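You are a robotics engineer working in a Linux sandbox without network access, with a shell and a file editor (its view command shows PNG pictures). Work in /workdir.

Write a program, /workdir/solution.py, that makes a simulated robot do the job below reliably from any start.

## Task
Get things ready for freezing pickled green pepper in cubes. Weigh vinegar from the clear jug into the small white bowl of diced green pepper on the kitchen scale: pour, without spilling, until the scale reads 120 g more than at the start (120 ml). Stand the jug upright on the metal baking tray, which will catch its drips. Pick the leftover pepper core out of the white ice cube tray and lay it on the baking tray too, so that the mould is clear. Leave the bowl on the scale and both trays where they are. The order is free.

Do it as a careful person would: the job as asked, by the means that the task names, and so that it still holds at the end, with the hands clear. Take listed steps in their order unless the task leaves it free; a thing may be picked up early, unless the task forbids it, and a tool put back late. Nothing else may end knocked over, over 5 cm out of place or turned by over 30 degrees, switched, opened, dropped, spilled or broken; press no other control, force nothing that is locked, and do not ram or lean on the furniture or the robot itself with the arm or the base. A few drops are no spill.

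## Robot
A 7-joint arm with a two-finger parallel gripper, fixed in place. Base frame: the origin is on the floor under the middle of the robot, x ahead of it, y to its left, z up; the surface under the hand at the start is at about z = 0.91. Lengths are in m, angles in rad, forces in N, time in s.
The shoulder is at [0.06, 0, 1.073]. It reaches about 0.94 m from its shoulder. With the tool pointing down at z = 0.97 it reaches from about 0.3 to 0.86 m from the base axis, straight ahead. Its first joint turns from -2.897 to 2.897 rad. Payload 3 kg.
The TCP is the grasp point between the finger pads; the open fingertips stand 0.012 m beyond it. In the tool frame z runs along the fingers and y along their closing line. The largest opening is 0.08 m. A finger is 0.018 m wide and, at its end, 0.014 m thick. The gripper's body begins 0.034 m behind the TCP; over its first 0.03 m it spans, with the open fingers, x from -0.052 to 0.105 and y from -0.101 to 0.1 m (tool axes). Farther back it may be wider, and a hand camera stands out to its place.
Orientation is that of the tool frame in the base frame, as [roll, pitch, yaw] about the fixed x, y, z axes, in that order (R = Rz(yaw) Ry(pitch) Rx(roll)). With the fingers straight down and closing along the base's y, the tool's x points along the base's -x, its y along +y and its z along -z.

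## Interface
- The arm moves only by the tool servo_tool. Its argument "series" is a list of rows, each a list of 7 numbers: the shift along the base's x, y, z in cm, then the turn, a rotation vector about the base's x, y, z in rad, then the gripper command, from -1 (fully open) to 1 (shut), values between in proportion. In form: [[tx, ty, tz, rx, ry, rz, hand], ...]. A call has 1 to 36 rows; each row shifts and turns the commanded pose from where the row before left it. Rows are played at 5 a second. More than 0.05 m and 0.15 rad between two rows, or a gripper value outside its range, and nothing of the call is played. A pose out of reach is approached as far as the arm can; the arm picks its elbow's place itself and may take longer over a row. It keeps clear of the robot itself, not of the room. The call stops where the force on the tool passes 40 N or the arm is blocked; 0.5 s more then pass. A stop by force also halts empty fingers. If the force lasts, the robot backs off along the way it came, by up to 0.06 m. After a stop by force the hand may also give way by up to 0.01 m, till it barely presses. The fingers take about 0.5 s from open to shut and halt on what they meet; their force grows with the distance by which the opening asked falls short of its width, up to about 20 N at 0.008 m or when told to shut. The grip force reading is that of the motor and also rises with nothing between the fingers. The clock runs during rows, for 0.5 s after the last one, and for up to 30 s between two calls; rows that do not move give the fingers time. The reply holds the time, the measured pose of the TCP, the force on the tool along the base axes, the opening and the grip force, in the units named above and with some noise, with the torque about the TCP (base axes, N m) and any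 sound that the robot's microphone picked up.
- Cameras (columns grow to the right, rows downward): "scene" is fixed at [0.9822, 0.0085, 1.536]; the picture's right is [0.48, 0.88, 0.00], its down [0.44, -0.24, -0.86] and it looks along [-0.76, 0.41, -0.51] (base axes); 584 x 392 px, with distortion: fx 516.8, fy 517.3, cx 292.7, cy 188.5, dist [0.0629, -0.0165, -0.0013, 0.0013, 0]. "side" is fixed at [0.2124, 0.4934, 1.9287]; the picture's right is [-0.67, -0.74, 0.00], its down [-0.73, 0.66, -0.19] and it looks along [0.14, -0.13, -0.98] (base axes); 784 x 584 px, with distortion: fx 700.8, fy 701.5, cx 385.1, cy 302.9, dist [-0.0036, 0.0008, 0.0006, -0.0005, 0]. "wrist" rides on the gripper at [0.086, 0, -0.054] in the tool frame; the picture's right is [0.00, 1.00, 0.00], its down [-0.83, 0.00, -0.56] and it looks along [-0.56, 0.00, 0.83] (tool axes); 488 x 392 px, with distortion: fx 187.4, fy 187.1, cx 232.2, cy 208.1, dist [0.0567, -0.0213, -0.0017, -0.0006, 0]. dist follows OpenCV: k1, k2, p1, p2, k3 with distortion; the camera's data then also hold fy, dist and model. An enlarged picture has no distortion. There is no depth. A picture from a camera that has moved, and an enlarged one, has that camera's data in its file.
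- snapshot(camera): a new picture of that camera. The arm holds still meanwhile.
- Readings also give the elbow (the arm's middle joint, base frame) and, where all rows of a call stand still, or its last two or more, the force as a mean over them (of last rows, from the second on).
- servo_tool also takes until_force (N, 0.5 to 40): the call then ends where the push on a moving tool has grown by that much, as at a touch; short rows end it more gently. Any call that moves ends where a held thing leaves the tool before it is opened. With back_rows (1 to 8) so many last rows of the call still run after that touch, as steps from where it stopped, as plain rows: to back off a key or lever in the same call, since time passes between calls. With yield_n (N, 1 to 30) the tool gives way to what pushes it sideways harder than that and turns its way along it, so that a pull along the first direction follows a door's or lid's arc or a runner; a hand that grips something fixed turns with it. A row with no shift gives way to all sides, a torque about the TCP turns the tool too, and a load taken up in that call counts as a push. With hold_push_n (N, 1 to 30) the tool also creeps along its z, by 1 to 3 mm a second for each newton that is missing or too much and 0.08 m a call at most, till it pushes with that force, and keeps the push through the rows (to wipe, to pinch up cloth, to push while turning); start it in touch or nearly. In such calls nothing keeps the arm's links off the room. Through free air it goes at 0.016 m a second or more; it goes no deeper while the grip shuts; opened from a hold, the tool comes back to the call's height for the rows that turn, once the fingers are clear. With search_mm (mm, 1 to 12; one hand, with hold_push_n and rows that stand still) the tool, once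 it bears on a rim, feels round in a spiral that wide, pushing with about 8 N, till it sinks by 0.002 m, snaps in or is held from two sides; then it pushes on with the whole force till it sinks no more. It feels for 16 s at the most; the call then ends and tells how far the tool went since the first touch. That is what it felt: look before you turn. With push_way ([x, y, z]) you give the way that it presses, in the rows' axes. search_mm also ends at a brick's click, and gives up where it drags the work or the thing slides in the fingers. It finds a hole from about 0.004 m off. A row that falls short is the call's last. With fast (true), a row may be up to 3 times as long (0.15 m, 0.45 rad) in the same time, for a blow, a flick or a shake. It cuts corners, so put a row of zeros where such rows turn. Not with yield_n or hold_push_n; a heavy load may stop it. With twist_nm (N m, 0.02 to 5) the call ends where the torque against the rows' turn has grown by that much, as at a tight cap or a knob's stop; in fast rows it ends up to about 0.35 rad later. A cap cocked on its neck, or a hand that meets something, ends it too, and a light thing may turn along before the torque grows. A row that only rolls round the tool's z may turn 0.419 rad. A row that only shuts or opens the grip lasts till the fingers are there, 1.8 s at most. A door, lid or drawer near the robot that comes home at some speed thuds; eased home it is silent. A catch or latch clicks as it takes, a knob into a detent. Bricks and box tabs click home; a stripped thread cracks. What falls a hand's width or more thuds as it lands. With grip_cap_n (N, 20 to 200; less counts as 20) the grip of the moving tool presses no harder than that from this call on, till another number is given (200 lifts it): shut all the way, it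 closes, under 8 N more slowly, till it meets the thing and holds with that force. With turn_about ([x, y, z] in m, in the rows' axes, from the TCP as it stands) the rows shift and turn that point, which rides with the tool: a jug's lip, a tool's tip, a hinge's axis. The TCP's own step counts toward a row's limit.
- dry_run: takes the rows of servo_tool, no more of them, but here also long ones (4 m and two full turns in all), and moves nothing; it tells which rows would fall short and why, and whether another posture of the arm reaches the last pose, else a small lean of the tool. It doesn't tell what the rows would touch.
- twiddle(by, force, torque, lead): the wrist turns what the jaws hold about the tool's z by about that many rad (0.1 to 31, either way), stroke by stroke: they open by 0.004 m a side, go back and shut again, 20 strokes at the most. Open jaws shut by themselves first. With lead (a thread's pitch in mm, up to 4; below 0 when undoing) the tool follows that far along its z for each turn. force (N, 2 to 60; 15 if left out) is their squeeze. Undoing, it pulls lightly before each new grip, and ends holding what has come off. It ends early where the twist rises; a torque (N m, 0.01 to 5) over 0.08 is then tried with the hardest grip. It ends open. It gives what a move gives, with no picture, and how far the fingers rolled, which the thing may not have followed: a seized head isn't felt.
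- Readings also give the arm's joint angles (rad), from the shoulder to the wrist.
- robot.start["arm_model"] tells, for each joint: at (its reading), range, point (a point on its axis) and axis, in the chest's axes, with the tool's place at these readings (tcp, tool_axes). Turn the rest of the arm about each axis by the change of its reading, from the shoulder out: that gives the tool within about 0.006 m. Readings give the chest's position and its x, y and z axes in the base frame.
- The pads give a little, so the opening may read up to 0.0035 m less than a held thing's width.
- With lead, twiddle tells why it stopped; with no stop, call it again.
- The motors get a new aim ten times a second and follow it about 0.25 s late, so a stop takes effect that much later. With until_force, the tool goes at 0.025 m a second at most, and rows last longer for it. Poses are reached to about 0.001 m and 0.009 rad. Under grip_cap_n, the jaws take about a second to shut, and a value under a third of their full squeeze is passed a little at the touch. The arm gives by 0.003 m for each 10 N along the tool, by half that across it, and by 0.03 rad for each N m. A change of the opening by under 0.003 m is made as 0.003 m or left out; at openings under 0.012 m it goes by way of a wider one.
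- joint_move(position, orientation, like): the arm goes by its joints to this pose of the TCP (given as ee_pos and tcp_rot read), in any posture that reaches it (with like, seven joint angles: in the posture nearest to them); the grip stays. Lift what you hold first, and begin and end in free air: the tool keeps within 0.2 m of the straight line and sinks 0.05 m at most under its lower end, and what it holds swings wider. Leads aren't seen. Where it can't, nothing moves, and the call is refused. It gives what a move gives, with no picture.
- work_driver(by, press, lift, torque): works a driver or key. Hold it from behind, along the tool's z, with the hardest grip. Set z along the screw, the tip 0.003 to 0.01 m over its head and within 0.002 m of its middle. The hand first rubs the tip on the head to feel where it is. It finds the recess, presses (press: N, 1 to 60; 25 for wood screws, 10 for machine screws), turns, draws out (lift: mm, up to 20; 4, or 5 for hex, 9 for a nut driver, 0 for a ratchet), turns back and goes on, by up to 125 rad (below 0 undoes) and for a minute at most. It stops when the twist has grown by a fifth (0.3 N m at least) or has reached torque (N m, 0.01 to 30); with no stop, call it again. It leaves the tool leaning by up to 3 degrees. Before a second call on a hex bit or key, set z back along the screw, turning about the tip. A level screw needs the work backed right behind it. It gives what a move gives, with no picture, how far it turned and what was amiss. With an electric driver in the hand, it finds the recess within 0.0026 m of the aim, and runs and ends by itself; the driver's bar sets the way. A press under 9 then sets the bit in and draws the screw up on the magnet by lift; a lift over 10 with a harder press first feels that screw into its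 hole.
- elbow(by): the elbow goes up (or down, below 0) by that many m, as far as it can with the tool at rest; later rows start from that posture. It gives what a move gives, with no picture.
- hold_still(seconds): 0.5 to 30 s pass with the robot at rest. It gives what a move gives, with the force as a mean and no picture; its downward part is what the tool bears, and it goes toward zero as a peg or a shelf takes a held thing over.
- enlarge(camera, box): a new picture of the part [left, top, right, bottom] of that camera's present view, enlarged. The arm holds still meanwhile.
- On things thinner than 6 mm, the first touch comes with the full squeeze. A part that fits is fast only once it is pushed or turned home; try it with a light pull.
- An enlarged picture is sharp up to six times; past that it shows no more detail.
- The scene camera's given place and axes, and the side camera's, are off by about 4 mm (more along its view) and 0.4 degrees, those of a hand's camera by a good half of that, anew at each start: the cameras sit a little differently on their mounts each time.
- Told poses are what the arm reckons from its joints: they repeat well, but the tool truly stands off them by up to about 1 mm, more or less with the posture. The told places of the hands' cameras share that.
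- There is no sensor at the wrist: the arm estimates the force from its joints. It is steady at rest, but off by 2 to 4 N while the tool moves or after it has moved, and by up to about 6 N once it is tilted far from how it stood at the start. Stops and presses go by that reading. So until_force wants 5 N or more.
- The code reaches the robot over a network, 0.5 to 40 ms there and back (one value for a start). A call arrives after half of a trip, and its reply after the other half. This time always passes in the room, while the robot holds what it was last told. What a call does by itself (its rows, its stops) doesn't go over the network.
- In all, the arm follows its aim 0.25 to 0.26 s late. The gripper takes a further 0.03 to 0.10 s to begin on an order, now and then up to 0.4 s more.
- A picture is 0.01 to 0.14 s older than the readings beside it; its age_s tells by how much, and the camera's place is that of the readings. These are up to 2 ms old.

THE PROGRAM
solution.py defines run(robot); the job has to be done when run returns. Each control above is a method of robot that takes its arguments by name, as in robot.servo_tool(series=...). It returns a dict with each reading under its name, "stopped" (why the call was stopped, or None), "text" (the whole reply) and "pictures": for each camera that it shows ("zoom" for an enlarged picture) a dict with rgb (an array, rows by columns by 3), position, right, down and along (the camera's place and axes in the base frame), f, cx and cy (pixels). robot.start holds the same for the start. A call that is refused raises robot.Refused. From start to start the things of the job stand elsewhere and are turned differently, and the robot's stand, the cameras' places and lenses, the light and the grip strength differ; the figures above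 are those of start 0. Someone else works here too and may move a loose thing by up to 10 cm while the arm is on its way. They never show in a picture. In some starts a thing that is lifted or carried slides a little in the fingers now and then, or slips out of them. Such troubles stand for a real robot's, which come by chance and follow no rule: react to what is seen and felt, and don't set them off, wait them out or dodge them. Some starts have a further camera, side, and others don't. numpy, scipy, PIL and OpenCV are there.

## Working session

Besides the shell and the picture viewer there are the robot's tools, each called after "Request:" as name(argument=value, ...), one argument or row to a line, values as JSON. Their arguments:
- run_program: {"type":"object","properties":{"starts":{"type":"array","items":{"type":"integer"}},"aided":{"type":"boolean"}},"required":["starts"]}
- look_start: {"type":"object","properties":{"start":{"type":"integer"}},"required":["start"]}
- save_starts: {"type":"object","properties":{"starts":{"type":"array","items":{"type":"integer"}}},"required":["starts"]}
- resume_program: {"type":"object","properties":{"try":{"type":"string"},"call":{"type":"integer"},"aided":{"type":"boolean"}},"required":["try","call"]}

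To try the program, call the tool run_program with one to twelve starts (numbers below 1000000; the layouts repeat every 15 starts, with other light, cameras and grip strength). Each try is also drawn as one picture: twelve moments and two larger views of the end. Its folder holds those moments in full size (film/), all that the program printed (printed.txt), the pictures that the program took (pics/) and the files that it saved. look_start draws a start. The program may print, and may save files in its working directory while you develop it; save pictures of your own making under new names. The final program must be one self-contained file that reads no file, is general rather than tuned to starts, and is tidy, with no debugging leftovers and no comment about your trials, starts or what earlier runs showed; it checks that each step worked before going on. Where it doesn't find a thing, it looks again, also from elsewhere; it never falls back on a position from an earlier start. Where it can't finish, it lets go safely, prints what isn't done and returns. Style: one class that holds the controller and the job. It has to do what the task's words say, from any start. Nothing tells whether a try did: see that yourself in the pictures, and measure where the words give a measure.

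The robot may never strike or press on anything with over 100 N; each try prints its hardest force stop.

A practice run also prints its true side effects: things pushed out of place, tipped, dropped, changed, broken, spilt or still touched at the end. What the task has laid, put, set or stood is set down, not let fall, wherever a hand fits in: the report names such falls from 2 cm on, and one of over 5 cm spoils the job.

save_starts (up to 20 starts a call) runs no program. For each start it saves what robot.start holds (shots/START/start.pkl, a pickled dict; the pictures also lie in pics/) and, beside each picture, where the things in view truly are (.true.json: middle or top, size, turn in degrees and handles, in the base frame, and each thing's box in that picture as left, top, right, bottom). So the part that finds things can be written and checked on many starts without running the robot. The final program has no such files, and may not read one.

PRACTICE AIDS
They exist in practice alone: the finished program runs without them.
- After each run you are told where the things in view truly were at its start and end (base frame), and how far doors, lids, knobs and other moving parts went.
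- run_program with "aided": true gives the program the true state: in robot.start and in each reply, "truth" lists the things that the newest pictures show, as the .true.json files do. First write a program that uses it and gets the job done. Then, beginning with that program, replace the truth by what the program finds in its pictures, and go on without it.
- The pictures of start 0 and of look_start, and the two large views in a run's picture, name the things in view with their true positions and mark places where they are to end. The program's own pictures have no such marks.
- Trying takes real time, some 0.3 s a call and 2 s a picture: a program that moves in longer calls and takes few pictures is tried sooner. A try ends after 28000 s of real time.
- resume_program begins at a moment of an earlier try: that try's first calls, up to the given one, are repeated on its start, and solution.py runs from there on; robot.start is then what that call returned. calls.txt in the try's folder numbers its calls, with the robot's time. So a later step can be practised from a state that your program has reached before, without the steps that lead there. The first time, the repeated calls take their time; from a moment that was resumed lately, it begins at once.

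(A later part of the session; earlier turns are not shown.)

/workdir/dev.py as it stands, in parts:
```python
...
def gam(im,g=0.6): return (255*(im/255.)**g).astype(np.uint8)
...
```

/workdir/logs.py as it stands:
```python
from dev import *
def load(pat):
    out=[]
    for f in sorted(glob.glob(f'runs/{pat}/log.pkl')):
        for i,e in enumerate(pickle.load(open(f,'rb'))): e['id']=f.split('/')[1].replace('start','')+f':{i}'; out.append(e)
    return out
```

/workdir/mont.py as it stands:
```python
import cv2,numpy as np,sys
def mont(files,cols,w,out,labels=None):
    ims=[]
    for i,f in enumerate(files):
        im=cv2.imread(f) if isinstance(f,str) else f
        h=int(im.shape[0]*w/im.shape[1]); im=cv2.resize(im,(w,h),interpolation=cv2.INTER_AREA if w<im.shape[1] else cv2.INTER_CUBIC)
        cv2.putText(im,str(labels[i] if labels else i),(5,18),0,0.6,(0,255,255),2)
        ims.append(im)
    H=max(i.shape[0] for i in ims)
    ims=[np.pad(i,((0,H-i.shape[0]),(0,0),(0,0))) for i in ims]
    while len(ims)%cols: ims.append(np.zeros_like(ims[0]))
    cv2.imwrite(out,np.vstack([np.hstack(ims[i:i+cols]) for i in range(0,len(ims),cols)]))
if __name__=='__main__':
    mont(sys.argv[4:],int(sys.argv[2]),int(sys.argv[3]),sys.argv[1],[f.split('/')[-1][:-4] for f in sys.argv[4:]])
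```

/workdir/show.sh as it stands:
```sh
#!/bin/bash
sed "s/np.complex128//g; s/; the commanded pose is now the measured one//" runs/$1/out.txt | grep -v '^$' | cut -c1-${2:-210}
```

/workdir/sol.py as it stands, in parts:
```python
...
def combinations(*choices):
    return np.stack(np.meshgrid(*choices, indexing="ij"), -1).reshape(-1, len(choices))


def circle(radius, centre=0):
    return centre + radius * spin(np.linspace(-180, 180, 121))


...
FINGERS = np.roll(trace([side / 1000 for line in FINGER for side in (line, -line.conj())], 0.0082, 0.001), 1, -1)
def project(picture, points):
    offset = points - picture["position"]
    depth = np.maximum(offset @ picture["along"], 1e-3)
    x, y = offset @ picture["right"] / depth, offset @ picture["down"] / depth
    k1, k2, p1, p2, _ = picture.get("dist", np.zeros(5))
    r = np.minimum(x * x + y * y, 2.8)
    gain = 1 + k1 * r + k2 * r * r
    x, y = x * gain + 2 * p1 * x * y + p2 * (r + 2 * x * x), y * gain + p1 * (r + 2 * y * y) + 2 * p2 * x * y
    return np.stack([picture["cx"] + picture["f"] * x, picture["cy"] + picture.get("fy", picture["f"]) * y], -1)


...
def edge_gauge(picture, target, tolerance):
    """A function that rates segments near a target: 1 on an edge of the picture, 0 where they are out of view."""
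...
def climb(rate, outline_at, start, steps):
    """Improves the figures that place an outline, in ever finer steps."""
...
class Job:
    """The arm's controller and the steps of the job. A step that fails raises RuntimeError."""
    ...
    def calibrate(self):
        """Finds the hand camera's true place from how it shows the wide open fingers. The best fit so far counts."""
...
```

Request:
run_program(
  starts=[107],
  aided=true,
)

```text
start 107: the program ran to its end; ended at 137 s after 151 calls; force stops 0; side effects: none; picture: runs/053_start107/film.png
truly, at the start (base frame, m): measuring jug middle [0.57, 0.424, 0.982], turned -5.0 degrees; small white bowl middle [0.45, 0.676, 0.961], turned 135.0 degrees; tray top [0.414, 0.218, 0.916], turned -59.0 degrees; red pepper core middle [0.176, 0.513, 0.958], turned -140.0 degrees; baking tray middle [0.414, 0.218, 0.921], turned -59.0 degrees; tap spout middle [0.905, 0.156, 1.182], turned to 0.0 degrees (shut 0.0, open 60.0); dish soap flip lid middle [0.76, 0.477, 1.129], turned to -0.0 degrees (shut 0.0, open 150.0)
truly, at the end (base frame, m): measuring jug middle [0.455, 0.156, 0.989], turned -48.0 degrees; small white bowl middle [0.45, 0.676, 0.961], turned 135.0 degrees; tray top [0.414, 0.218, 0.916], turned -59.0 degrees; red pepper core middle [0.37, 0.289, 0.932], turned -140.0 degrees; baking tray middle [0.414, 0.218, 0.921], turned -59.0 degrees; dish soap flip lid middle [0.76, 0.477, 1.129], turned to -0.0 degrees (shut 0.0, open 150.0)
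truly, parts that move: tap spout turns from 0 (shut) to 60 (open) degrees: 0 at the start, 0 to 0 on the way, 0 at the end; dish soap flip lid turns from 0 (shut) to 150 (open) degrees: -0 at the start, -0 to -0 on the way, -0 at the end; kitchen scale tare button slides from 0 (shut) to 2 (open) mm: -0 at the start, -0 to -0 on the way, -0 at the end
The scale reads 120 g more than at the start.
```

```bash
cd /workdir; ./show.sh 053_start107 200 | grep -v "match [tms]"
```

```text
[0 0s] survey p [0.4928, 0.1347, 1.2355] w 0.08 g 0.1 F [0.0, 0.0, 0.0]
[1 0s]  cal 0.64 [-7.   1.7 -3.5]
[4 12s]  cal 0.84 [-6.9  2.6 -4.1]
[9 12s]  match jug 0.45 [(0.4, 3, 2), (0.4, 3, 2), (0.26, 317, 149)]
[10 12s] pick_core p [0.3744, 0.351, 1.2996] w 0.08 g 0.0 F [-0.5, 0.3, -0.8]
[12 17s]  core ((3+3j), -6) ([0.176, 0.513, 0.958], -140.0, 21) True
[16 21s]  core ((4+1j), 5) ([0.176, 0.513, 0.958], -140.0, 21) True
[24 30s] lay_core p [0.1763, 0.5098, 0.9946] w 0.0395 g 10.2 F [-2.2, 3.0, -2.3]
[25 34s] release_here p [0.3712, 0.2895, 0.9578] w 0.0395 g 10.8 F [-1.0, 1.4, -1.1]
  !! 26 35.7 stopped in row 7: the force on the tool changed by as much as was asked; the com [] [0.3711, 0.2897, 0.933] [-2.4, 2.6, -1.9] [0.461, -0.136, 0.295, 2.625, 0.073, 0.653, 0.087]
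[29 40s] core_is_on_tray p [0.3721, 0.2897, 1.1894] w 0.0634 g 0.0 F [-1.9, 2.9, -0.7]
[32 41s]  core ((2+2j), 0) ([0.37, 0.289, 0.932], -140.0, 2) True
[35 44s]  cal 0.81 [-6.9  2.6 -4.1]
[36 44s] settle p [0.3635, 0.5898, 1.1902] w 0.08 g 0.1 F [-1.2, 0.4, -0.3]
0.0:69 0.0:69 
[40 47s] grip_jug p [0.3638, 0.5896, 1.1896] w 0.08 g 0.1 F [0.1, 2.3, -1.3]
[42 49s]  match jug 0.12 [(0.69, 1, 1), (0.69, 1, 1), (0.2, 150, -156)]
[45 49s]  bottle (0.08-0.354j)
[48 53s]  match jug 0.012 [(0.74, 1, 0)]
[51 55s]  share 1.0 true local (-77.1+0.9j)
[53 60s] lift_jug p [0.6329, 0.4168, 1.0363] w 0.0221 g 17.7 F [-0.2, 2.6, 1.1]
[60 74s]  hold True [0.56 0.56 0.56] exp 67.0 got [70.1, -0.6, 1.5, 2.3] true [68.9, -4.9, 0.0, -0.4] slide -0.8 2.9 w 0.0221
[61 75s] come_to_bowl p [0.5338, 0.4151, 1.1426] w 0.0221 g 23.3 F [-2.0, 2.9, -2.7]
[62 75s]  match bowl 0.12 [(0.85, 5, 0), (0.24, 37, 0), (0.23, 57, 0)]
[63 75s]  hold True [0.54 0.54 0.54] exp 70.1 got [73.9, -1.4, 0.7, 2.0] true [71.9, -5.3, 0.7, 0.1] slide 0.2 2.6 w 0.0221
[65 77s]  hold True [0.56 0.54 0.54] exp 73.9 got [73.9, -1.4, 0.0, 2.5] true [72.8, -4.0, -0.3, -1.1] slide 0.8 2.7 w 0.0221
[68 81s]  hold True [0.39 0.39 0.39] exp 73.9 got [74.1, -0.6, 0.8, 2.5] true [71.8, -5.6, 0.6, -0.1] slide -0.2 2.9 w 0.0221
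[69 81s]  match bowl 0.12 [(0.65, 3, 0), (0.18, 50, 0), (0.16, 146, 0)]
[70 83s] pour_portion p [0.5153, 0.5698, 1.1547] w 0.0221 g 22.9 F [0.2, 1.7, -4.9]
52.0:69 54.0:69 56.0:69 58.0:69 60.0:69 62.0:69 64.0:74 64.9:91 [87 89s]  hold True [0.39 0.39 0.13] exp 74.1 got [73.5, -0.6, 0.8, 2.3] true [72.0, -5.5, 0.9, -0.2] slide -0.2 2.6 w 0.0221
64.3:105 64.2:111 64.4:116 64.7:120 65.2:127 65.6:131 66.1:136 66.6:141 [104 96s]  hold True [0.39 0.39 0.39] exp 73.5 got [73.5, -0.6, 0.4, 2.5] true [71.8, -5.6, 0.8, 0.4] slide 0.1 2.8 w 0.0221
67.1:147 67.7:156 67.8:164 
[111 99s] settle p [0.4947, 0.5861, 1.1614] w 0.0221 g 23.3 F [-0.5, 1.6, -5.3]
62.8:177 62.8:178 62.8:178 [118 102s]  hold True [0.46 0.46 0.46] exp 73.5 got [73.3, -1.0, 0.0, 2.5] true [71.9, -5.3, 0.5, 0.0] slide 0.6 2.7 w 0.0221
[119 104s] pour_portion p [0.4887, 0.5923, 1.1626] w 0.0221 g 22.8 F [1.4, 1.8, -2.8]
66.9:184 66.8:186 66.6:187 66.6:187 66.7:188 
[130 108s] settle p [0.4966, 0.5848, 1.161] w 0.0221 g 23.3 F [0.1, 1.8, -5.4]
61.7:189 61.7:189 
[134 111s] stand_jug p [0.4967, 0.5849, 1.1609] w 0.0221 g 22.7 F [-0.2, 1.5, -5.3]
[139 116s]  core ((7+1j), -4) ([0.37, 0.289, 0.932], -140.0, 2) True
[142 122s]  hold True [0.71 0.71 0.71] exp 73.3 got [73.1, -1.8, -1.1, 2.3] true [72.1, -5.1, -0.1, -0.5] slide 1.9 3.1 w 0.0221
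[147 132s] jug_is_on_tray p [0.5211, 0.0814, 1.1911] w 0.0601 g 0.0 F [-0.2, 2.9, -0.3]
[150 136s]  match jug 0.12 [(0.5, 2, 0), (0.28, 4, -165), (0.17, 52, 34)]
The scale reads 120 g more than at the start.
cpu 21.484277304 clock 136.4 calls 151 qmin [0.08, -0.45, -0.08, 1.09, -0.17, 0.65, -0.37] qmax [0.8, 0.54, 0.64, 2.62, 0.71, 1.64, 1.79]
```

```bash
cd /workdir
cat > exp_jam.py <<'E'

_init=Job.__init__
def init(s,robot):
    _init(s,robot); s.handle_reach=0.068
Job.__init__=init
Job.clear_mould=lambda s:None
E
cat sol.py aid.py exp_jam.py > solution.py
```

```text
(no output)
```

Request:
run_program(
  starts=[1,7,12],
  aided=true,
)

```text
start 1: the program ran to its end; ended at 230 s after 222 calls; force stops 0; side effects: none; picture: runs/054_start1/film.png
truly, at the start (base frame, m): measuring jug middle [0.552, 0.332, 0.982], turned -43.0 degrees; small white bowl middle [0.421, 0.577, 0.961], turned 135.0 degrees; tray top [0.356, 0.222, 0.914], turned -32.0 degrees; red pepper core middle [0.147, 0.414, 0.958], turned -140.0 degrees; ice cube tray middle [0.167, 0.407, 0.926], turned -135.0 degrees; kitchen scale tare button middle [0.385, 0.463, 0.929], slid to -0.0 (shut 0.0, open 0.002); green pepper chunk middle [0.393, 0.564, 0.935], turned -149.0 degrees; green pepper chunk middle [0.42, 0.546, 0.935], turned -94.0 degrees; green pepper chunk middle [0.396, 0.593, 0.935], turned 152.0 degrees; kitchen scale middle [0.407, 0.563, 0.919], turned -45.0 degrees; green pepper chunk middle [0.447, 0.56, 0.935], turned -37.0 degrees; green pepper chunk middle [0.449, 0.592, 0.935], turned 23.0 degrees; baking tray middle [0.356, 0.222, 0.919], turned -32.0 degrees
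truly, at the end (base frame, m): measuring jug middle [0.413, 0.18, 0.986], turned -52.0 degrees; small white bowl middle [0.421, 0.577, 0.961], turned 135.0 degrees; tray top [0.356, 0.222, 0.914], turned -32.0 degrees; red pepper core middle [0.147, 0.414, 0.958], turned -140.0 degrees; baking tray middle [0.356, 0.222, 0.919], turned -32.0 degrees; dish soap flip lid middle [0.732, 0.379, 1.129], turned to -0.0 degrees (shut 0.0, open 150.0); kitchen scale tare button middle [0.385, 0.463, 0.929], slid to -0.0 (shut 0.0, open 0.002); dish soap middle [0.733, 0.379, 1.016], turned -45.0 degrees; ice cube tray middle [0.167, 0.407, 0.926], turned -135.0 degrees; green pepper chunk middle [0.42, 0.552, 0.935], turned -96.0 degrees
truly, parts that move: kitchen scale tare button slides from 0 (shut) to 2 (open) mm: -0 at the start, -0 to -0 on the way, -0 at the end; dish soap flip lid turns from 0 (shut) to 150 (open) degrees: -0 at the start, -0 to -0 on the way, -0 at the end; tap spout turns from 0 (shut) to 60 (open) degrees: 0 at the start, 0 to 0 on the way, 0 at the end
[39 49s] TROUBLE RuntimeError('the jug does not hang as it should') lift_jug ['weigh_vinegar', 'f', 'lift_jug']
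  ELBOW servo_tool 52 [1.262, -0.628, -0.579, 2.253, -0.335, 1.445, 0.038] [0.4106, 0.1931, 1.1901]
  ELBOW elbow 53 [0.897, -0.534, -0.312, 2.264, -0.164, 1.395, -0.122] [0.411, 0.1925, 1.1901]
[83 108s] TROUBLE RuntimeError('the jug does not hang as it should') lift_jug ['weigh_vinegar', 'f', 'lift_jug']
The scale reads 119 g more than at the start.

start 7: the program ran to its end; ended at 241 s after 227 calls; force stops 0; side effects: none; picture: runs/054_start7/film.png
truly, at the start (base frame, m): measuring jug middle [0.547, 0.401, 0.982], turned 87.0 degrees; small white bowl middle [0.429, 0.646, 0.961], turned 135.0 degrees; tray top [0.351, 0.272, 0.914], turned 135.0 degrees; red pepper core middle [0.155, 0.483, 0.958], turned -140.0 degrees; baking tray middle [0.351, 0.272, 0.919], turned 135.0 degrees; dish soap flip lid middle [0.739, 0.448, 1.129], turned to -0.0 degrees (shut 0.0, open 150.0)
truly, at the end (base frame, m): measuring jug middle [0.399, 0.218, 0.986], turned -48.0 degrees; small white bowl middle [0.429, 0.646, 0.961], turned 135.0 degrees; tray top [0.351, 0.272, 0.914], turned 135.0 degrees; red pepper core middle [0.155, 0.483, 0.958], turned -140.0 degrees; baking tray middle [0.351, 0.272, 0.919], turned 135.0 degrees; kitchen scale tare button middle [0.392, 0.532, 0.929], slid to -0.0 (shut 0.0, open 0.002); dish soap flip lid middle [0.739, 0.448, 1.129], turned to -0.0 degrees (shut 0.0, open 150.0); ice cube tray middle [0.174, 0.477, 0.926], turned -135.0 degrees
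truly, parts that move: dish soap flip lid turns from 0 (shut) to 150 (open) degrees: -0 at the start, -0 to -0 on the way, -0 at the end; kitchen scale tare button slides from 0 (shut) to 2 (open) mm: -0 at the start, -0 to -0 on the way, -0 at the end
[37 50s] TROUBLE RuntimeError('the jug does not hang as it should') lift_jug ['weigh_vinegar', 'f', 'lift_jug']
[80 112s] TROUBLE RuntimeError('the jug does not hang as it should') lift_jug ['weigh_vinegar', 'f', 'lift_jug']
The scale reads 119 g more than at the start.

start 12: the program ran to its end; ended at 295 s after 277 calls; force stops 0; side effects: none; picture: runs/054_start12/film.png
truly, at the start (base frame, m): measuring jug middle [0.677, 0.342, 0.982], turned -161.0 degrees; small white bowl middle [0.477, 0.633, 0.961], turned 135.0 degrees; tray top [0.431, 0.18, 0.914], turned -124.0 degrees; red pepper core middle [0.203, 0.47, 0.958], turned -140.0 degrees; baking tray middle [0.431, 0.18, 0.919], turned -124.0 degrees; dish soap flip lid middle [0.788, 0.435, 1.129], turned to -0.0 degrees (shut 0.0, open 150.0)
truly, at the end (base frame, m): measuring jug middle [0.477, 0.222, 0.986], turned -52.0 degrees; small white bowl middle [0.477, 0.633, 0.961], turned 135.0 degrees; tray top [0.431, 0.18, 0.914], turned -124.0 degrees; red pepper core middle [0.203, 0.47, 0.958], turned -140.0 degrees; baking tray middle [0.431, 0.18, 0.919], turned -124.0 degrees; dish soap flip lid middle [0.788, 0.435, 1.129], turned to -0.0 degrees (shut 0.0, open 150.0); kitchen scale tare button middle [0.441, 0.519, 0.929], slid to -0.0 (shut 0.0, open 0.002); dish soap middle [0.788, 0.435, 1.016], turned -45.0 degrees; ice cube tray middle [0.223, 0.463, 0.926], turned -135.0 degrees; green pepper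 chunk middle [0.468, 0.602, 0.935], turned -95.0 degrees
truly, parts that move: dish soap flip lid turns from 0 (shut) to 150 (open) degrees: -0 at the start, -0 to -0 on the way, -0 at the end; kitchen scale tare button slides from 0 (shut) to 2 (open) mm: -0 at the start, -0 to -0 on the way, -0 at the end; tap spout turns from 0 (shut) to 60 (open) degrees: 0 at the start, 0 to 0 on the way, 0 at the end
[38 57s] TROUBLE RuntimeError('the jug does not hang as it should') lift_jug ['weigh_vinegar', 'f', 'lift_jug']
[81 114s] TROUBLE RuntimeError('the jug does not hang as it should') lift_jug ['weigh_vinegar', 'f', 'lift_jug']
[124 172s] TROUBLE RuntimeError('the jug does not hang as it should') lift_jug ['weigh_vinegar', 'f', 'lift_jug']
The scale reads 120 g more than at the start.
```

```bash
cd /workdir; for s in 1 7 12; do echo == $s; ./show.sh 054_start$s 200 | grep -E "hold|share|cal|TROUB|stand_jug|lift_jug|match jug 0.012|!!"; done
```

```text
== 1
[1 0s]  cal 0.68 [-3.5  0.5  1.1]
[1 0s]  match scale 0.85 [(0.63, 17, 0), (0.63, 17, 0), (0.5, 22, -91)]
[1 0s]  match scale 0.85 [(0.59, 4, -1), (0.59, 4, -1), (0.39, 36, 177)]
[1 0s]  match scale 0.85 [(0.72, 2, 0), (0.72, 2, 0), (0.34, 41, -178)]
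[6 13s]  cal 0.73 [-2.9  1.6  1.1]
[7 13s]  match scale 0.12 [(0.73, 2, 0), (0.73, 2, 0), (0.73, 2, 0)]
[13 18s]  cal 0.67 [-2.9  1.6  1.1]
[14 18s]  match scale 0.12 [(0.69, 0, -1), (0.69, 0, -1), (0.39, 38, 180)]
[27 29s]  match jug 0.012 [(0.75, 1, -1)]
[30 31s]  share 1.0 true local (-68.3+2.2j)
[32 36s] lift_jug p [0.5909, 0.2931, 1.0368] w 0.022 g 20.3 F [1.9, 1.3, 0.4]
[39 49s]  hold True [0.45 0.43 0.41] exp 67.0 got [18.0, -14.1, -3.0, 2.0] true [21.8, -8.7, 0.5, -0.1] slide 10.9 4.8 w 0.022
[39 49s] TROUBLE RuntimeError('the jug does not hang as it should') lift_jug ['weigh_vinegar', 'f', 'lift_jug']
[39 49s] stand_jug p [0.4936, 0.3118, 1.1418] w 0.022 g 20.0 F [1.8, 0.6, -5.8]
[45 58s]  hold True [0.3  0.28 0.28] exp 18.0 got [20.1, -11.1, -1.9, 3.0] true [21.4, -8.9, -0.0, -0.4] slide 8.2 5.4 w 0.022
[57 76s]  cal 0.67 [-2.9  1.6  1.1]
[58 76s]  match scale 0.12 [(0.71, 1, -1), (0.71, 1, -1), (0.39, 38, 179)]
[71 86s]  match jug 0.012 [(0.56, 1, 0)]
[74 88s]  share 1.0 true local (-71.3+1.5j)
[76 93s] lift_jug p [0.4479, 0.1327, 1.0404] w 0.022 g 20.0 F [1.2, 0.4, -0.9]
[83 108s]  hold True [0.49 0.48 0.47] exp 67.0 got [19.2, -12.2, 1.5, 3.3] true [23.7, -6.3, 6.0, 1.4] slide 6.1 -1.0 w 0.0216
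[83 108s] TROUBLE RuntimeError('the jug does not hang as it should') lift_jug ['weigh_vinegar', 'f', 'lift_jug']
[83 108s] stand_jug p [0.4937, 0.312, 1.1409] w 0.0216 g 18.6 F [1.9, -0.5, -6.1]
[90 117s]  hold True [0.38 0.35 0.34] exp 19.2 got [22.4, -7.4, 5.6, 3.0] true [23.0, -6.6, 5.7, 1.2] slide -0.1 -0.6 w 0.022
[100 135s]  cal 0.66 [-2.9  1.6  1.1]
[101 135s]  match scale 0.12 [(0.68, 1, -1), (0.68, 1, -1), (0.38, 40, 178)]
[114 145s]  match jug 0.012 [(0.57, 3, 1)]
[117 147s]  share 1.0 true local (-74.5+2.1j)
[119 152s] lift_jug p [0.4508, 0.1311, 1.0409] w 0.022 g 18.6 F [-0.4, -0.3, 1.6]
[126 167s]  hold True [0.53 0.53 0.53] exp 67.0 got [68.2, -4.7, 1.9, 2.0] true [66.8, -7.2, -0.7, -0.3] slide 1.3 4.9 w 0.022
[129 168s]  hold True [0.6  0.58 0.58] exp 68.2 got [66.3, -8.1, 1.1, 2.5] true [66.9, -6.9, 0.5, -0.2] slide 4.0 3.7 w 0.022
[131 171s]  hold True [0.65 0.64 0.63] exp 66.3 got [67.8, -5.1, 1.9, 2.3] true [66.1, -7.7, -0.1, -0.2] slide 1.6 4.7 w 0.022
[134 175s]  hold True [0.6  0.6  0.59] exp 67.8 got [68.4, -3.6, 1.5, 2.8] true [66.8, -7.1, -0.4, -0.5] slide 1.0 4.6 w 0.022
52.0:69 54.0:69 56.0:69 58.0:69 60.0:69 62.0:69 64.0:79 64.7:96 [153 183s]  hold True [0.47 0.47 0.46] exp 68.4 got [67.8, -4.0, 0.8, 2.3] true [66.1, -7.8, 0.4, -0.6] slide 1.8 4.4 w 0.022
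64.2:109 64.2:115 64.4:118 64.8:123 65.3:129 65.7:134 66.2:139 66.7:145 [170 190s]  hold True [0.48 0.48 0.47] exp 67.8 got [67.5, -5.1, 0.0, 1.8] true [66.8, -6.6, 0.2, -0.6] slide 3.1 3.8 w 0.022
62.2:174 62.2:174 [180 194s]  hold True [0.55 0.55 0.55] exp 67.5 got [67.5, -4.7, 0.0, 2.5] true [66.7, -7.0, -0.8, -0.2] slide 2.8 4.9 w 0.022
[206 206s] stand_jug p [0.4635, 0.485, 1.1618] w 0.022 g 40.4 F [0.2, 1.0, -3.6]
[214 216s]  hold True [0.69 0.69 0.69] exp 67.5 got [66.1, -7.7, 0.4, 2.0] true [66.9, -7.2, -0.4, -0.3] slide 4.3 4.6 w 0.022
The scale reads 119 g more than at the start.
cpu 27.041039260999998 clock 230.0 calls 222 qmin [0.34, -0.63, -0.58, 1.5, -0.34, 0.96, -0.2] qmax [1.26, 0.23, 0.15, 2.56, 0.74, 1.66, 1.83]
== 7
[1 0s]  cal 0.64 [-3.6  2.2 -4.1]
[1 0s]  match scale 0.85 [(0.67, 9, 0), (0.67, 9, 0), (0.48, 38, -92)]
[1 0s]  match scale 0.85 [(0.53, 4, 0), (0.53, 4, 0), (0.37, 1364, 67)]
[1 0s]  match scale 0.85 [(0.78, 5, 0), (0.78, 5, 0), (0.54, 42, -180)]
[5 12s]  cal 0.74 [-3.1  2.5 -3.8]
[6 12s]  match scale 0.12 [(0.7, 2, 0), (0.7, 2, 0), (0.4, 36, 180)]
[12 17s]  cal 0.69 [-3.1  2.5 -3.8]
[13 17s]  match scale 0.12 [(0.7, 1, 0), (0.7, 1, 0), (0.41, 36, 179)]
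[25 27s]  match jug 0.012 [(0.76, 1, 0)]
[28 29s]  share 1.0 true local (-68.9+1.3j)
[30 33s] lift_jug p [0.5511, 0.4569, 1.0371] w 0.0221 g 18.3 F [-0.3, 1.5, 0.3]
[37 50s]  hold True [0.45 0.44 0.42] exp 67.0 got [27.1, -5.5, 2.3, 2.3] true [24.9, -9.3, -0.5, -0.6] slide 1.5 6.0 w 0.0221
[37 50s] TROUBLE RuntimeError('the jug does not hang as it should') lift_jug ['weigh_vinegar', 'f', 'lift_jug']
[37 50s] stand_jug p [0.5132, 0.3838, 1.143] w 0.0221 g 18.4 F [1.2, 1.5, -5.6]
[43 58s]  hold True [0.31 0.31 0.3 ] exp 27.1 got [28.0, -3.2, 4.5, 1.8] true [25.0, -8.8, 0.2, -0.3] slide -1.7 5.1 w 0.0221
[55 79s]  cal 0.68 [-3.1  2.5 -3.8]
[56 79s]  match scale 0.12 [(0.68, 1, 0), (0.68, 1, 0), (0.42, 36, 178)]
[68 89s]  match jug 0.012 [(0.56, 3, 1)]
[71 91s]  share 1.0 true local (-70.3+2.7j)
[73 96s] lift_jug p [0.4384, 0.1699, 1.0412] w 0.0221 g 18.5 F [2.2, 1.0, 0.6]
[80 112s]  hold True [0.42 0.42 0.41] exp 67.0 got [28.5, -7.0, 1.1, 2.3] true [27.7, -8.5, -0.2, -0.2] slide 3.3 5.3 w 0.0221
[80 112s] TROUBLE RuntimeError('the jug does not hang as it should') lift_jug ['weigh_vinegar', 'f', 'lift_jug']
[80 112s] stand_jug p [0.5135, 0.383, 1.1422] w 0.0221 g 18.6 F [0.7, 1.6, -4.8]
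[86 121s]  hold True [0.41 0.4  0.34] exp 28.5 got [29.6, -4.7, 3.4, 2.0] true [28.1, -8.6, 0.6, -0.3] slide 0.1 4.7 w 0.0221
[98 140s]  cal 0.68 [-3.1  2.5 -3.8]
[99 140s]  match scale 0.12 [(0.69, 1, 0), (0.69, 1, 0), (0.42, 37, 177)]
[112 151s]  match jug 0.012 [(0.54, 2, 0)]
[115 153s]  share 1.0 true local (-73.6+2.3j)
[117 158s] lift_jug p [0.4395, 0.1696, 1.0411] w 0.0221 g 18.2 F [0.7, 2.6, 0.9]
[124 173s]  hold True [0.43 0.43 0.43] exp 67.0 got [65.0, -3.6, -1.5, 2.5] true [62.7, -8.6, -3.3, -0.0] slide 3.4 7.8 w 0.0221
[126 175s]  hold True [0.49 0.48 0.48] exp 65.0 got [75.9, -6.2, -2.6, 3.0] true [74.0, -9.9, -3.0, -0.1] slide 5.8 8.3 w 0.0221
[129 176s]  hold True [0.53 0.53 0.53] exp 75.9 got [76.1, -6.3, -0.4, 2.5] true [74.2, -10.9, -2.7, -0.1] slide 4.0 8.7 w 0.0221
[131 178s]  hold True [0.63 0.63 0.63] exp 76.1 got [76.8, -5.1, -0.7, 2.5] true [75.1, -9.6, -3.3, -0.2] slide 3.7 8.4 w 0.0221
[134 182s]  hold True [0.46 0.46 0.46] exp 76.8 got [75.9, -6.2, -0.4, 2.8] true [74.5, -10.7, -2.3, -0.3] slide 4.0 8.2 w 0.0221
52.0:69 54.0:69 56.0:69 58.0:69 60.0:69 62.0:71 63.1:81 63.6:92 [153 190s]  hold True [0.35 0.35 0.15] exp 75.9 got [74.4, -9.2, -5.2, 2.5] true [74.9, -9.4, -3.2, -0.2] slide 9.7 8.2 w 0.0221
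62.3:102 62.5:109 62.7:115 63.0:121 63.4:126 63.8:130 64.4:136 64.8:142 [170 197s]  hold True [0.43 0.43 0.42] exp 74.4 got [74.2, -9.6, -5.6, 2.5] true [75.0, -9.7, -3.0, -0.0] slide 10.3 8.3 w 0.022
60.6:172 60.6:172 [180 202s]  hold True [0.42 0.41 0.41] exp 74.2 got [74.2, -9.6, -6.4, 2.3] true [74.9, -9.4, -3.5, -0.4] slide 10.9 8.4 w 0.0221
[210 216s] stand_jug p [0.4723, 0.5574, 1.1687] w 0.0221 g 31.3 F [0.5, -0.7, -3.0]
[218 226s]  hold True [0.66 0.65 0.65] exp 74.2 got [74.9, -7.4, -1.1, 2.3] true [74.5, -10.1, -2.5, -0.3] slide 5.3 8.1 w 0.0221
The scale reads 119 g more than at the start.
cpu 27.001046843999998 clock 240.8 calls 227 qmin [0.14, -0.51, -0.11, 1.16, -0.14, 0.97, -0.8] qmax [0.91, 0.42, 0.41, 2.54, 0.78, 1.64, 1.78]
== 12
[1 0s]  cal 0.66 [ 3.4 -1.1  0.2]
[1 0s]  match scale 0.85 [(0.58, 9, -1), (0.58, 9, -1), (0.35, 47, 177)]
[1 0s]  match scale 0.85 [(0.54, 4, 0), (0.54, 4, 0), (0.4, 458, -169)]
[1 0s]  match scale 0.85 [(0.81, 2, 0), (0.8, 2, 0), (0.54, 37, 179)]
[4 11s]  cal 0.82 [ 2.2 -1.7 -0. ]
[5 11s]  match scale 0.12 [(0.7, 1, 1), (0.7, 1, 1), (0.33, 39, -180)]
[12 18s]  cal 0.82 [ 2.2 -2.1  0.5]
[13 18s]  match scale 0.12 [(0.69, 1, 0), (0.68, 1, 0), (0.34, 41, 180)]
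[26 33s]  match jug 0.012 [(0.7, 1, 1)]
[29 34s]  share 1.0 true local (-66.8-0.4j)
[31 38s] lift_jug p [0.6267, 0.3243, 1.0358] w 0.0218 g 20.8 F [-0.2, -0.3, -1.5]
[38 57s]  hold True [0.46 0.46 0.45] exp 67.0 got [12.9, -12.2, 3.8, -1.5] true [15.8, -8.6, 5.1, 0.4] slide 4.3 1.1 w 0.0218
[38 57s] TROUBLE RuntimeError('the jug does not hang as it should') lift_jug ['weigh_vinegar', 'f', 'lift_jug']
[38 57s] stand_jug p [0.5442, 0.3704, 1.1411] w 0.0218 g 20.9 F [-3.1, -0.3, -4.8]
[45 66s]  hold True [0.44 0.44 0.42] exp 12.9 got [15.5, -12.2, 1.5, -1.2] true [20.1, -8.0, 5.5, 1.1] slide 6.1 0.4 w 0.0218
[55 83s]  cal 0.84 [ 2.5 -2.1  0.2]
[56 83s]  match scale 0.12 [(0.68, 0, 0), (0.68, 0, 0), (0.36, 39, 179)]
[69 94s]  match jug 0.012 [(0.42, 2, 0)]
[72 95s]  share 1.0 true local (-70-2.5j)
[74 99s] lift_jug p [0.5095, 0.181, 1.0408] w 0.0219 g 21.4 F [-1.3, 0.3, -1.0]
[81 114s]  hold True [0.45 0.45 0.44] exp 67.0 got [33.8, -5.1, 4.9, -3.0] true [31.1, -7.2, 1.3, 0.1] slide -0.8 3.3 w 0.0219
[81 114s] TROUBLE RuntimeError('the jug does not hang as it should') lift_jug ['weigh_vinegar', 'f', 'lift_jug']
[81 114s] stand_jug p [0.5458, 0.3706, 1.1421] w 0.0219 g 21.3 F [-1.8, -0.3, -2.8]
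[87 122s]  hold True [0.58 0.58 0.48] exp 33.8 got [32.8, -5.1, 4.1, -2.0] true [31.1, -7.2, 1.1, -0.1] slide -0.2 3.4 w 0.0219
[98 140s]  cal 0.83 [ 2.5 -2.1  0.2]
[99 140s]  match scale 0.12 [(0.68, 0, 0), (0.68, 0, 0), (0.37, 38, 179)]
[112 151s]  match jug 0.012 [(0.34, 3, -16)]
[115 153s]  share 1.0 true local (-70.7+16.2j)
[117 157s] lift_jug p [0.5001, 0.1645, 1.0417] w 0.0219 g 20.6 F [-0.8, -0.3, -0.5]
[124 172s]  hold True [0.53 0.5  0.49] exp 67.0 got [39.0, -10.0, 0.0, -1.2] true [40.1, -8.3, -0.6, 0.2] slide 6.0 5.5 w 0.0219
[124 172s] TROUBLE RuntimeError('the jug does not hang as it should') lift_jug ['weigh_vinegar', 'f', 'lift_jug']
[124 172s] stand_jug p [0.5459, 0.3707, 1.1422] w 0.0219 g 21.3 F [-5.6, -0.3, -3.3]
[130 180s]  hold True [0.68 0.68 0.62] exp 39.0 got [41.7, -5.5, 1.9, -2.3] true [40.9, -7.5, -0.5, -0.1] slide 1.8 4.9 w 0.0219
[142 199s]  cal 0.83 [ 2.5 -2.1  0.2]
[143 199s]  match scale 0.12 [(0.68, 0, 0), (0.68, 0, 0), (0.38, 39, 177)]
[158 211s]  match jug 0.012 [(0.44, 3, 0)]
[161 213s]  share 1.0 true local (-77.2-2.5j)
[163 216s] lift_jug p [0.518, 0.1721, 1.0409] w 0.0219 g 20.7 F [1.0, 0.2, -0.9]
[170 231s]  hold True [0.58 0.58 0.56] exp 67.0 got [68.9, -2.5, -0.8, -2.3] true [67.1, -6.3, -4.3, -0.3] slide 2.1 7.3 w 0.0219
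[173 232s]  hold True [0.62 0.62 0.62] exp 68.9 got [73.8, -2.9, -1.1, -2.3] true [72.2, -6.8, -4.8, -0.2] slide 2.6 7.9 w 0.0219
[175 234s]  hold True [0.64 0.64 0.62] exp 73.8 got [73.8, -2.9, -1.5, -2.5] true [72.5, -5.7, -4.9, -0.3] slide 2.9 7.4 w 0.0219
[178 238s]  hold True [0.51 0.5  0.49] exp 73.8 got [73.2, -3.6, -1.5, -2.0] true [71.9, -7.3, -4.6, -0.2] slide 3.4 8.1 w 0.0219
52.0:69 54.0:69 56.0:69 58.0:69 60.0:69 62.0:72 63.0:82 63.4:93 [197 245s]  hold True [0.35 0.3  0.15] exp 73.2 got [73.4, -2.9, -3.4, -1.8] true [72.3, -5.7, -4.5, -0.1] slide 4.4 7.0 w 0.0219
63.7:100 63.9:107 64.1:111 64.5:116 64.9:123 65.3:129 65.6:133 66.1:137 [214 251s]  hold True [0.39 0.39 0.18] exp 73.4 got [72.6, -4.0, -2.2, -2.0] true [71.9, -6.1, -4.7, 0.0] slide 4.2 7.5 w 0.0219
61.7:171 61.7:171 [226 257s]  hold True [0.46 0.46 0.38] exp 72.6 got [72.4, -4.8, -2.2, -2.0] true [71.9, -6.7, -4.2, -0.2] slide 4.6 7.4 w 0.0219
[260 271s] stand_jug p [0.521, 0.5446, 1.1636] w 0.0219 g 21.4 F [-3.0, -0.5, -4.3]
[268 281s]  hold True [0.75 0.75 0.75] exp 72.4 got [72.7, -4.0, -4.1, -2.8] true [71.6, -6.8, -4.8, -0.2] slide 5.7 7.9 w 0.0219
The scale reads 120 g more than at the start.
cpu 30.849854908999998 clock 295.1 calls 277 qmin [-0.0, -0.31, 0.0, 1.17, -0.17, 0.96, -2.88] qmax [0.76, 0.44, 0.49, 2.38, 0.71, 1.64, 1.86]
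```

```bash
cd /workdir; cat > t_cal5.py <<'E'
from logs import *
from sol import *
import sys
ims=[]
for pat in sys.argv[1:]:
  E=load(pat)
  for e in [e for e in E if e['kind']=='cal'][:3]:
    p=e['pics'][0]; pos,A=e['pose']
    rough,fine=(edge_gauge(p,pos,t) for t in (0.001,0.0003))
    at=lambda s: pos+(FINGERS-s[:,None,None])@A.T
    S=combinations(*[np.arange(-0.0105,0.011,0.0015)]*3)
    b=S[rough(at(S)).mean(-1).argmax()]
    b=climb(rough,at,b,(0.001,)*3); b=climb(fine,at,b,(0.0005,)*3)
    print(e['id'],(b*1e3).round(1),((p['position']-pos)@A*1e3).round(2),(p['along']@A).round(4),p['f'],p['rgb'].shape)
    im=gam(p['rgb'],0.7)[...,::-1].copy(); im=cv2.resize(im,None,fx=1.3,fy=1.3,interpolation=cv2.INTER_CUBIC)
    for q in project(p,at(b[None])[0,0])[::2]: cv2.circle(im,tuple(int(round((x+.5)*1.3-.5)) for x in q),1,(0,0,255),-1)
    f=f'v/c{len(ims)}.png'; cv2.imwrite(f,im); ims.append(f)
os.system('python3 mont.py v/m.png 3 640 '+' '.join(ims))
E
python3 t_cal5.py 054_start1 054_start12 053_start107
```

```text
054_1:0 [-3.5  0.5  1.1] [87.7  0.3 53.5] [-5.629e-01 -6.000e-04 -8.265e-01] 185.4 (392, 488, 3)
054_1:10 [-2.9  1.6  1.1] [87.15 -0.98 53.37] [-5.631e-01  1.000e-04 -8.264e-01] 185.4 (392, 488, 3)
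054_1:15 [-2.9  1.6  1.5] [87.33 -0.95 53.1 ] [-5.640e-01 -7.000e-04 -8.258e-01] 185.4 (392, 488, 3)
054_12:0 [ 3.4 -1.1  0.2] [83.9  0.2 53.6] [-0.5618 -0.0009 -0.8273] 185.4 (392, 488, 3)
054_12:10 [ 2.2 -1.8 -0. ] [84.82  0.93 53.77] [-0.5621 -0.001  -0.8271] 185.4 (392, 488, 3)
054_12:15 [ 2.2 -2.1  0.5] [84.84  1.2  53.13] [-5.630e-01  3.000e-04 -8.265e-01] 185.4 (392, 488, 3)
053_107:0 [-7.   1.7 -3.5] [87.1  -0.87 53.5 ] [-0.5619  0.0014 -0.8272] 185.4 (392, 488, 3)
053_107:10 [-6.9  2.6 -4.1] [86.75 -1.66 53.82] [-5.633e-01 -5.000e-04 -8.262e-01] 191.6 (392, 488, 3)
053_107:21 [-6.5  2.6 -3.3] [86.27 -1.55 53.25] [-5.619e-01 -4.000e-04 -8.273e-01] 193.7 (392, 488, 3)
```

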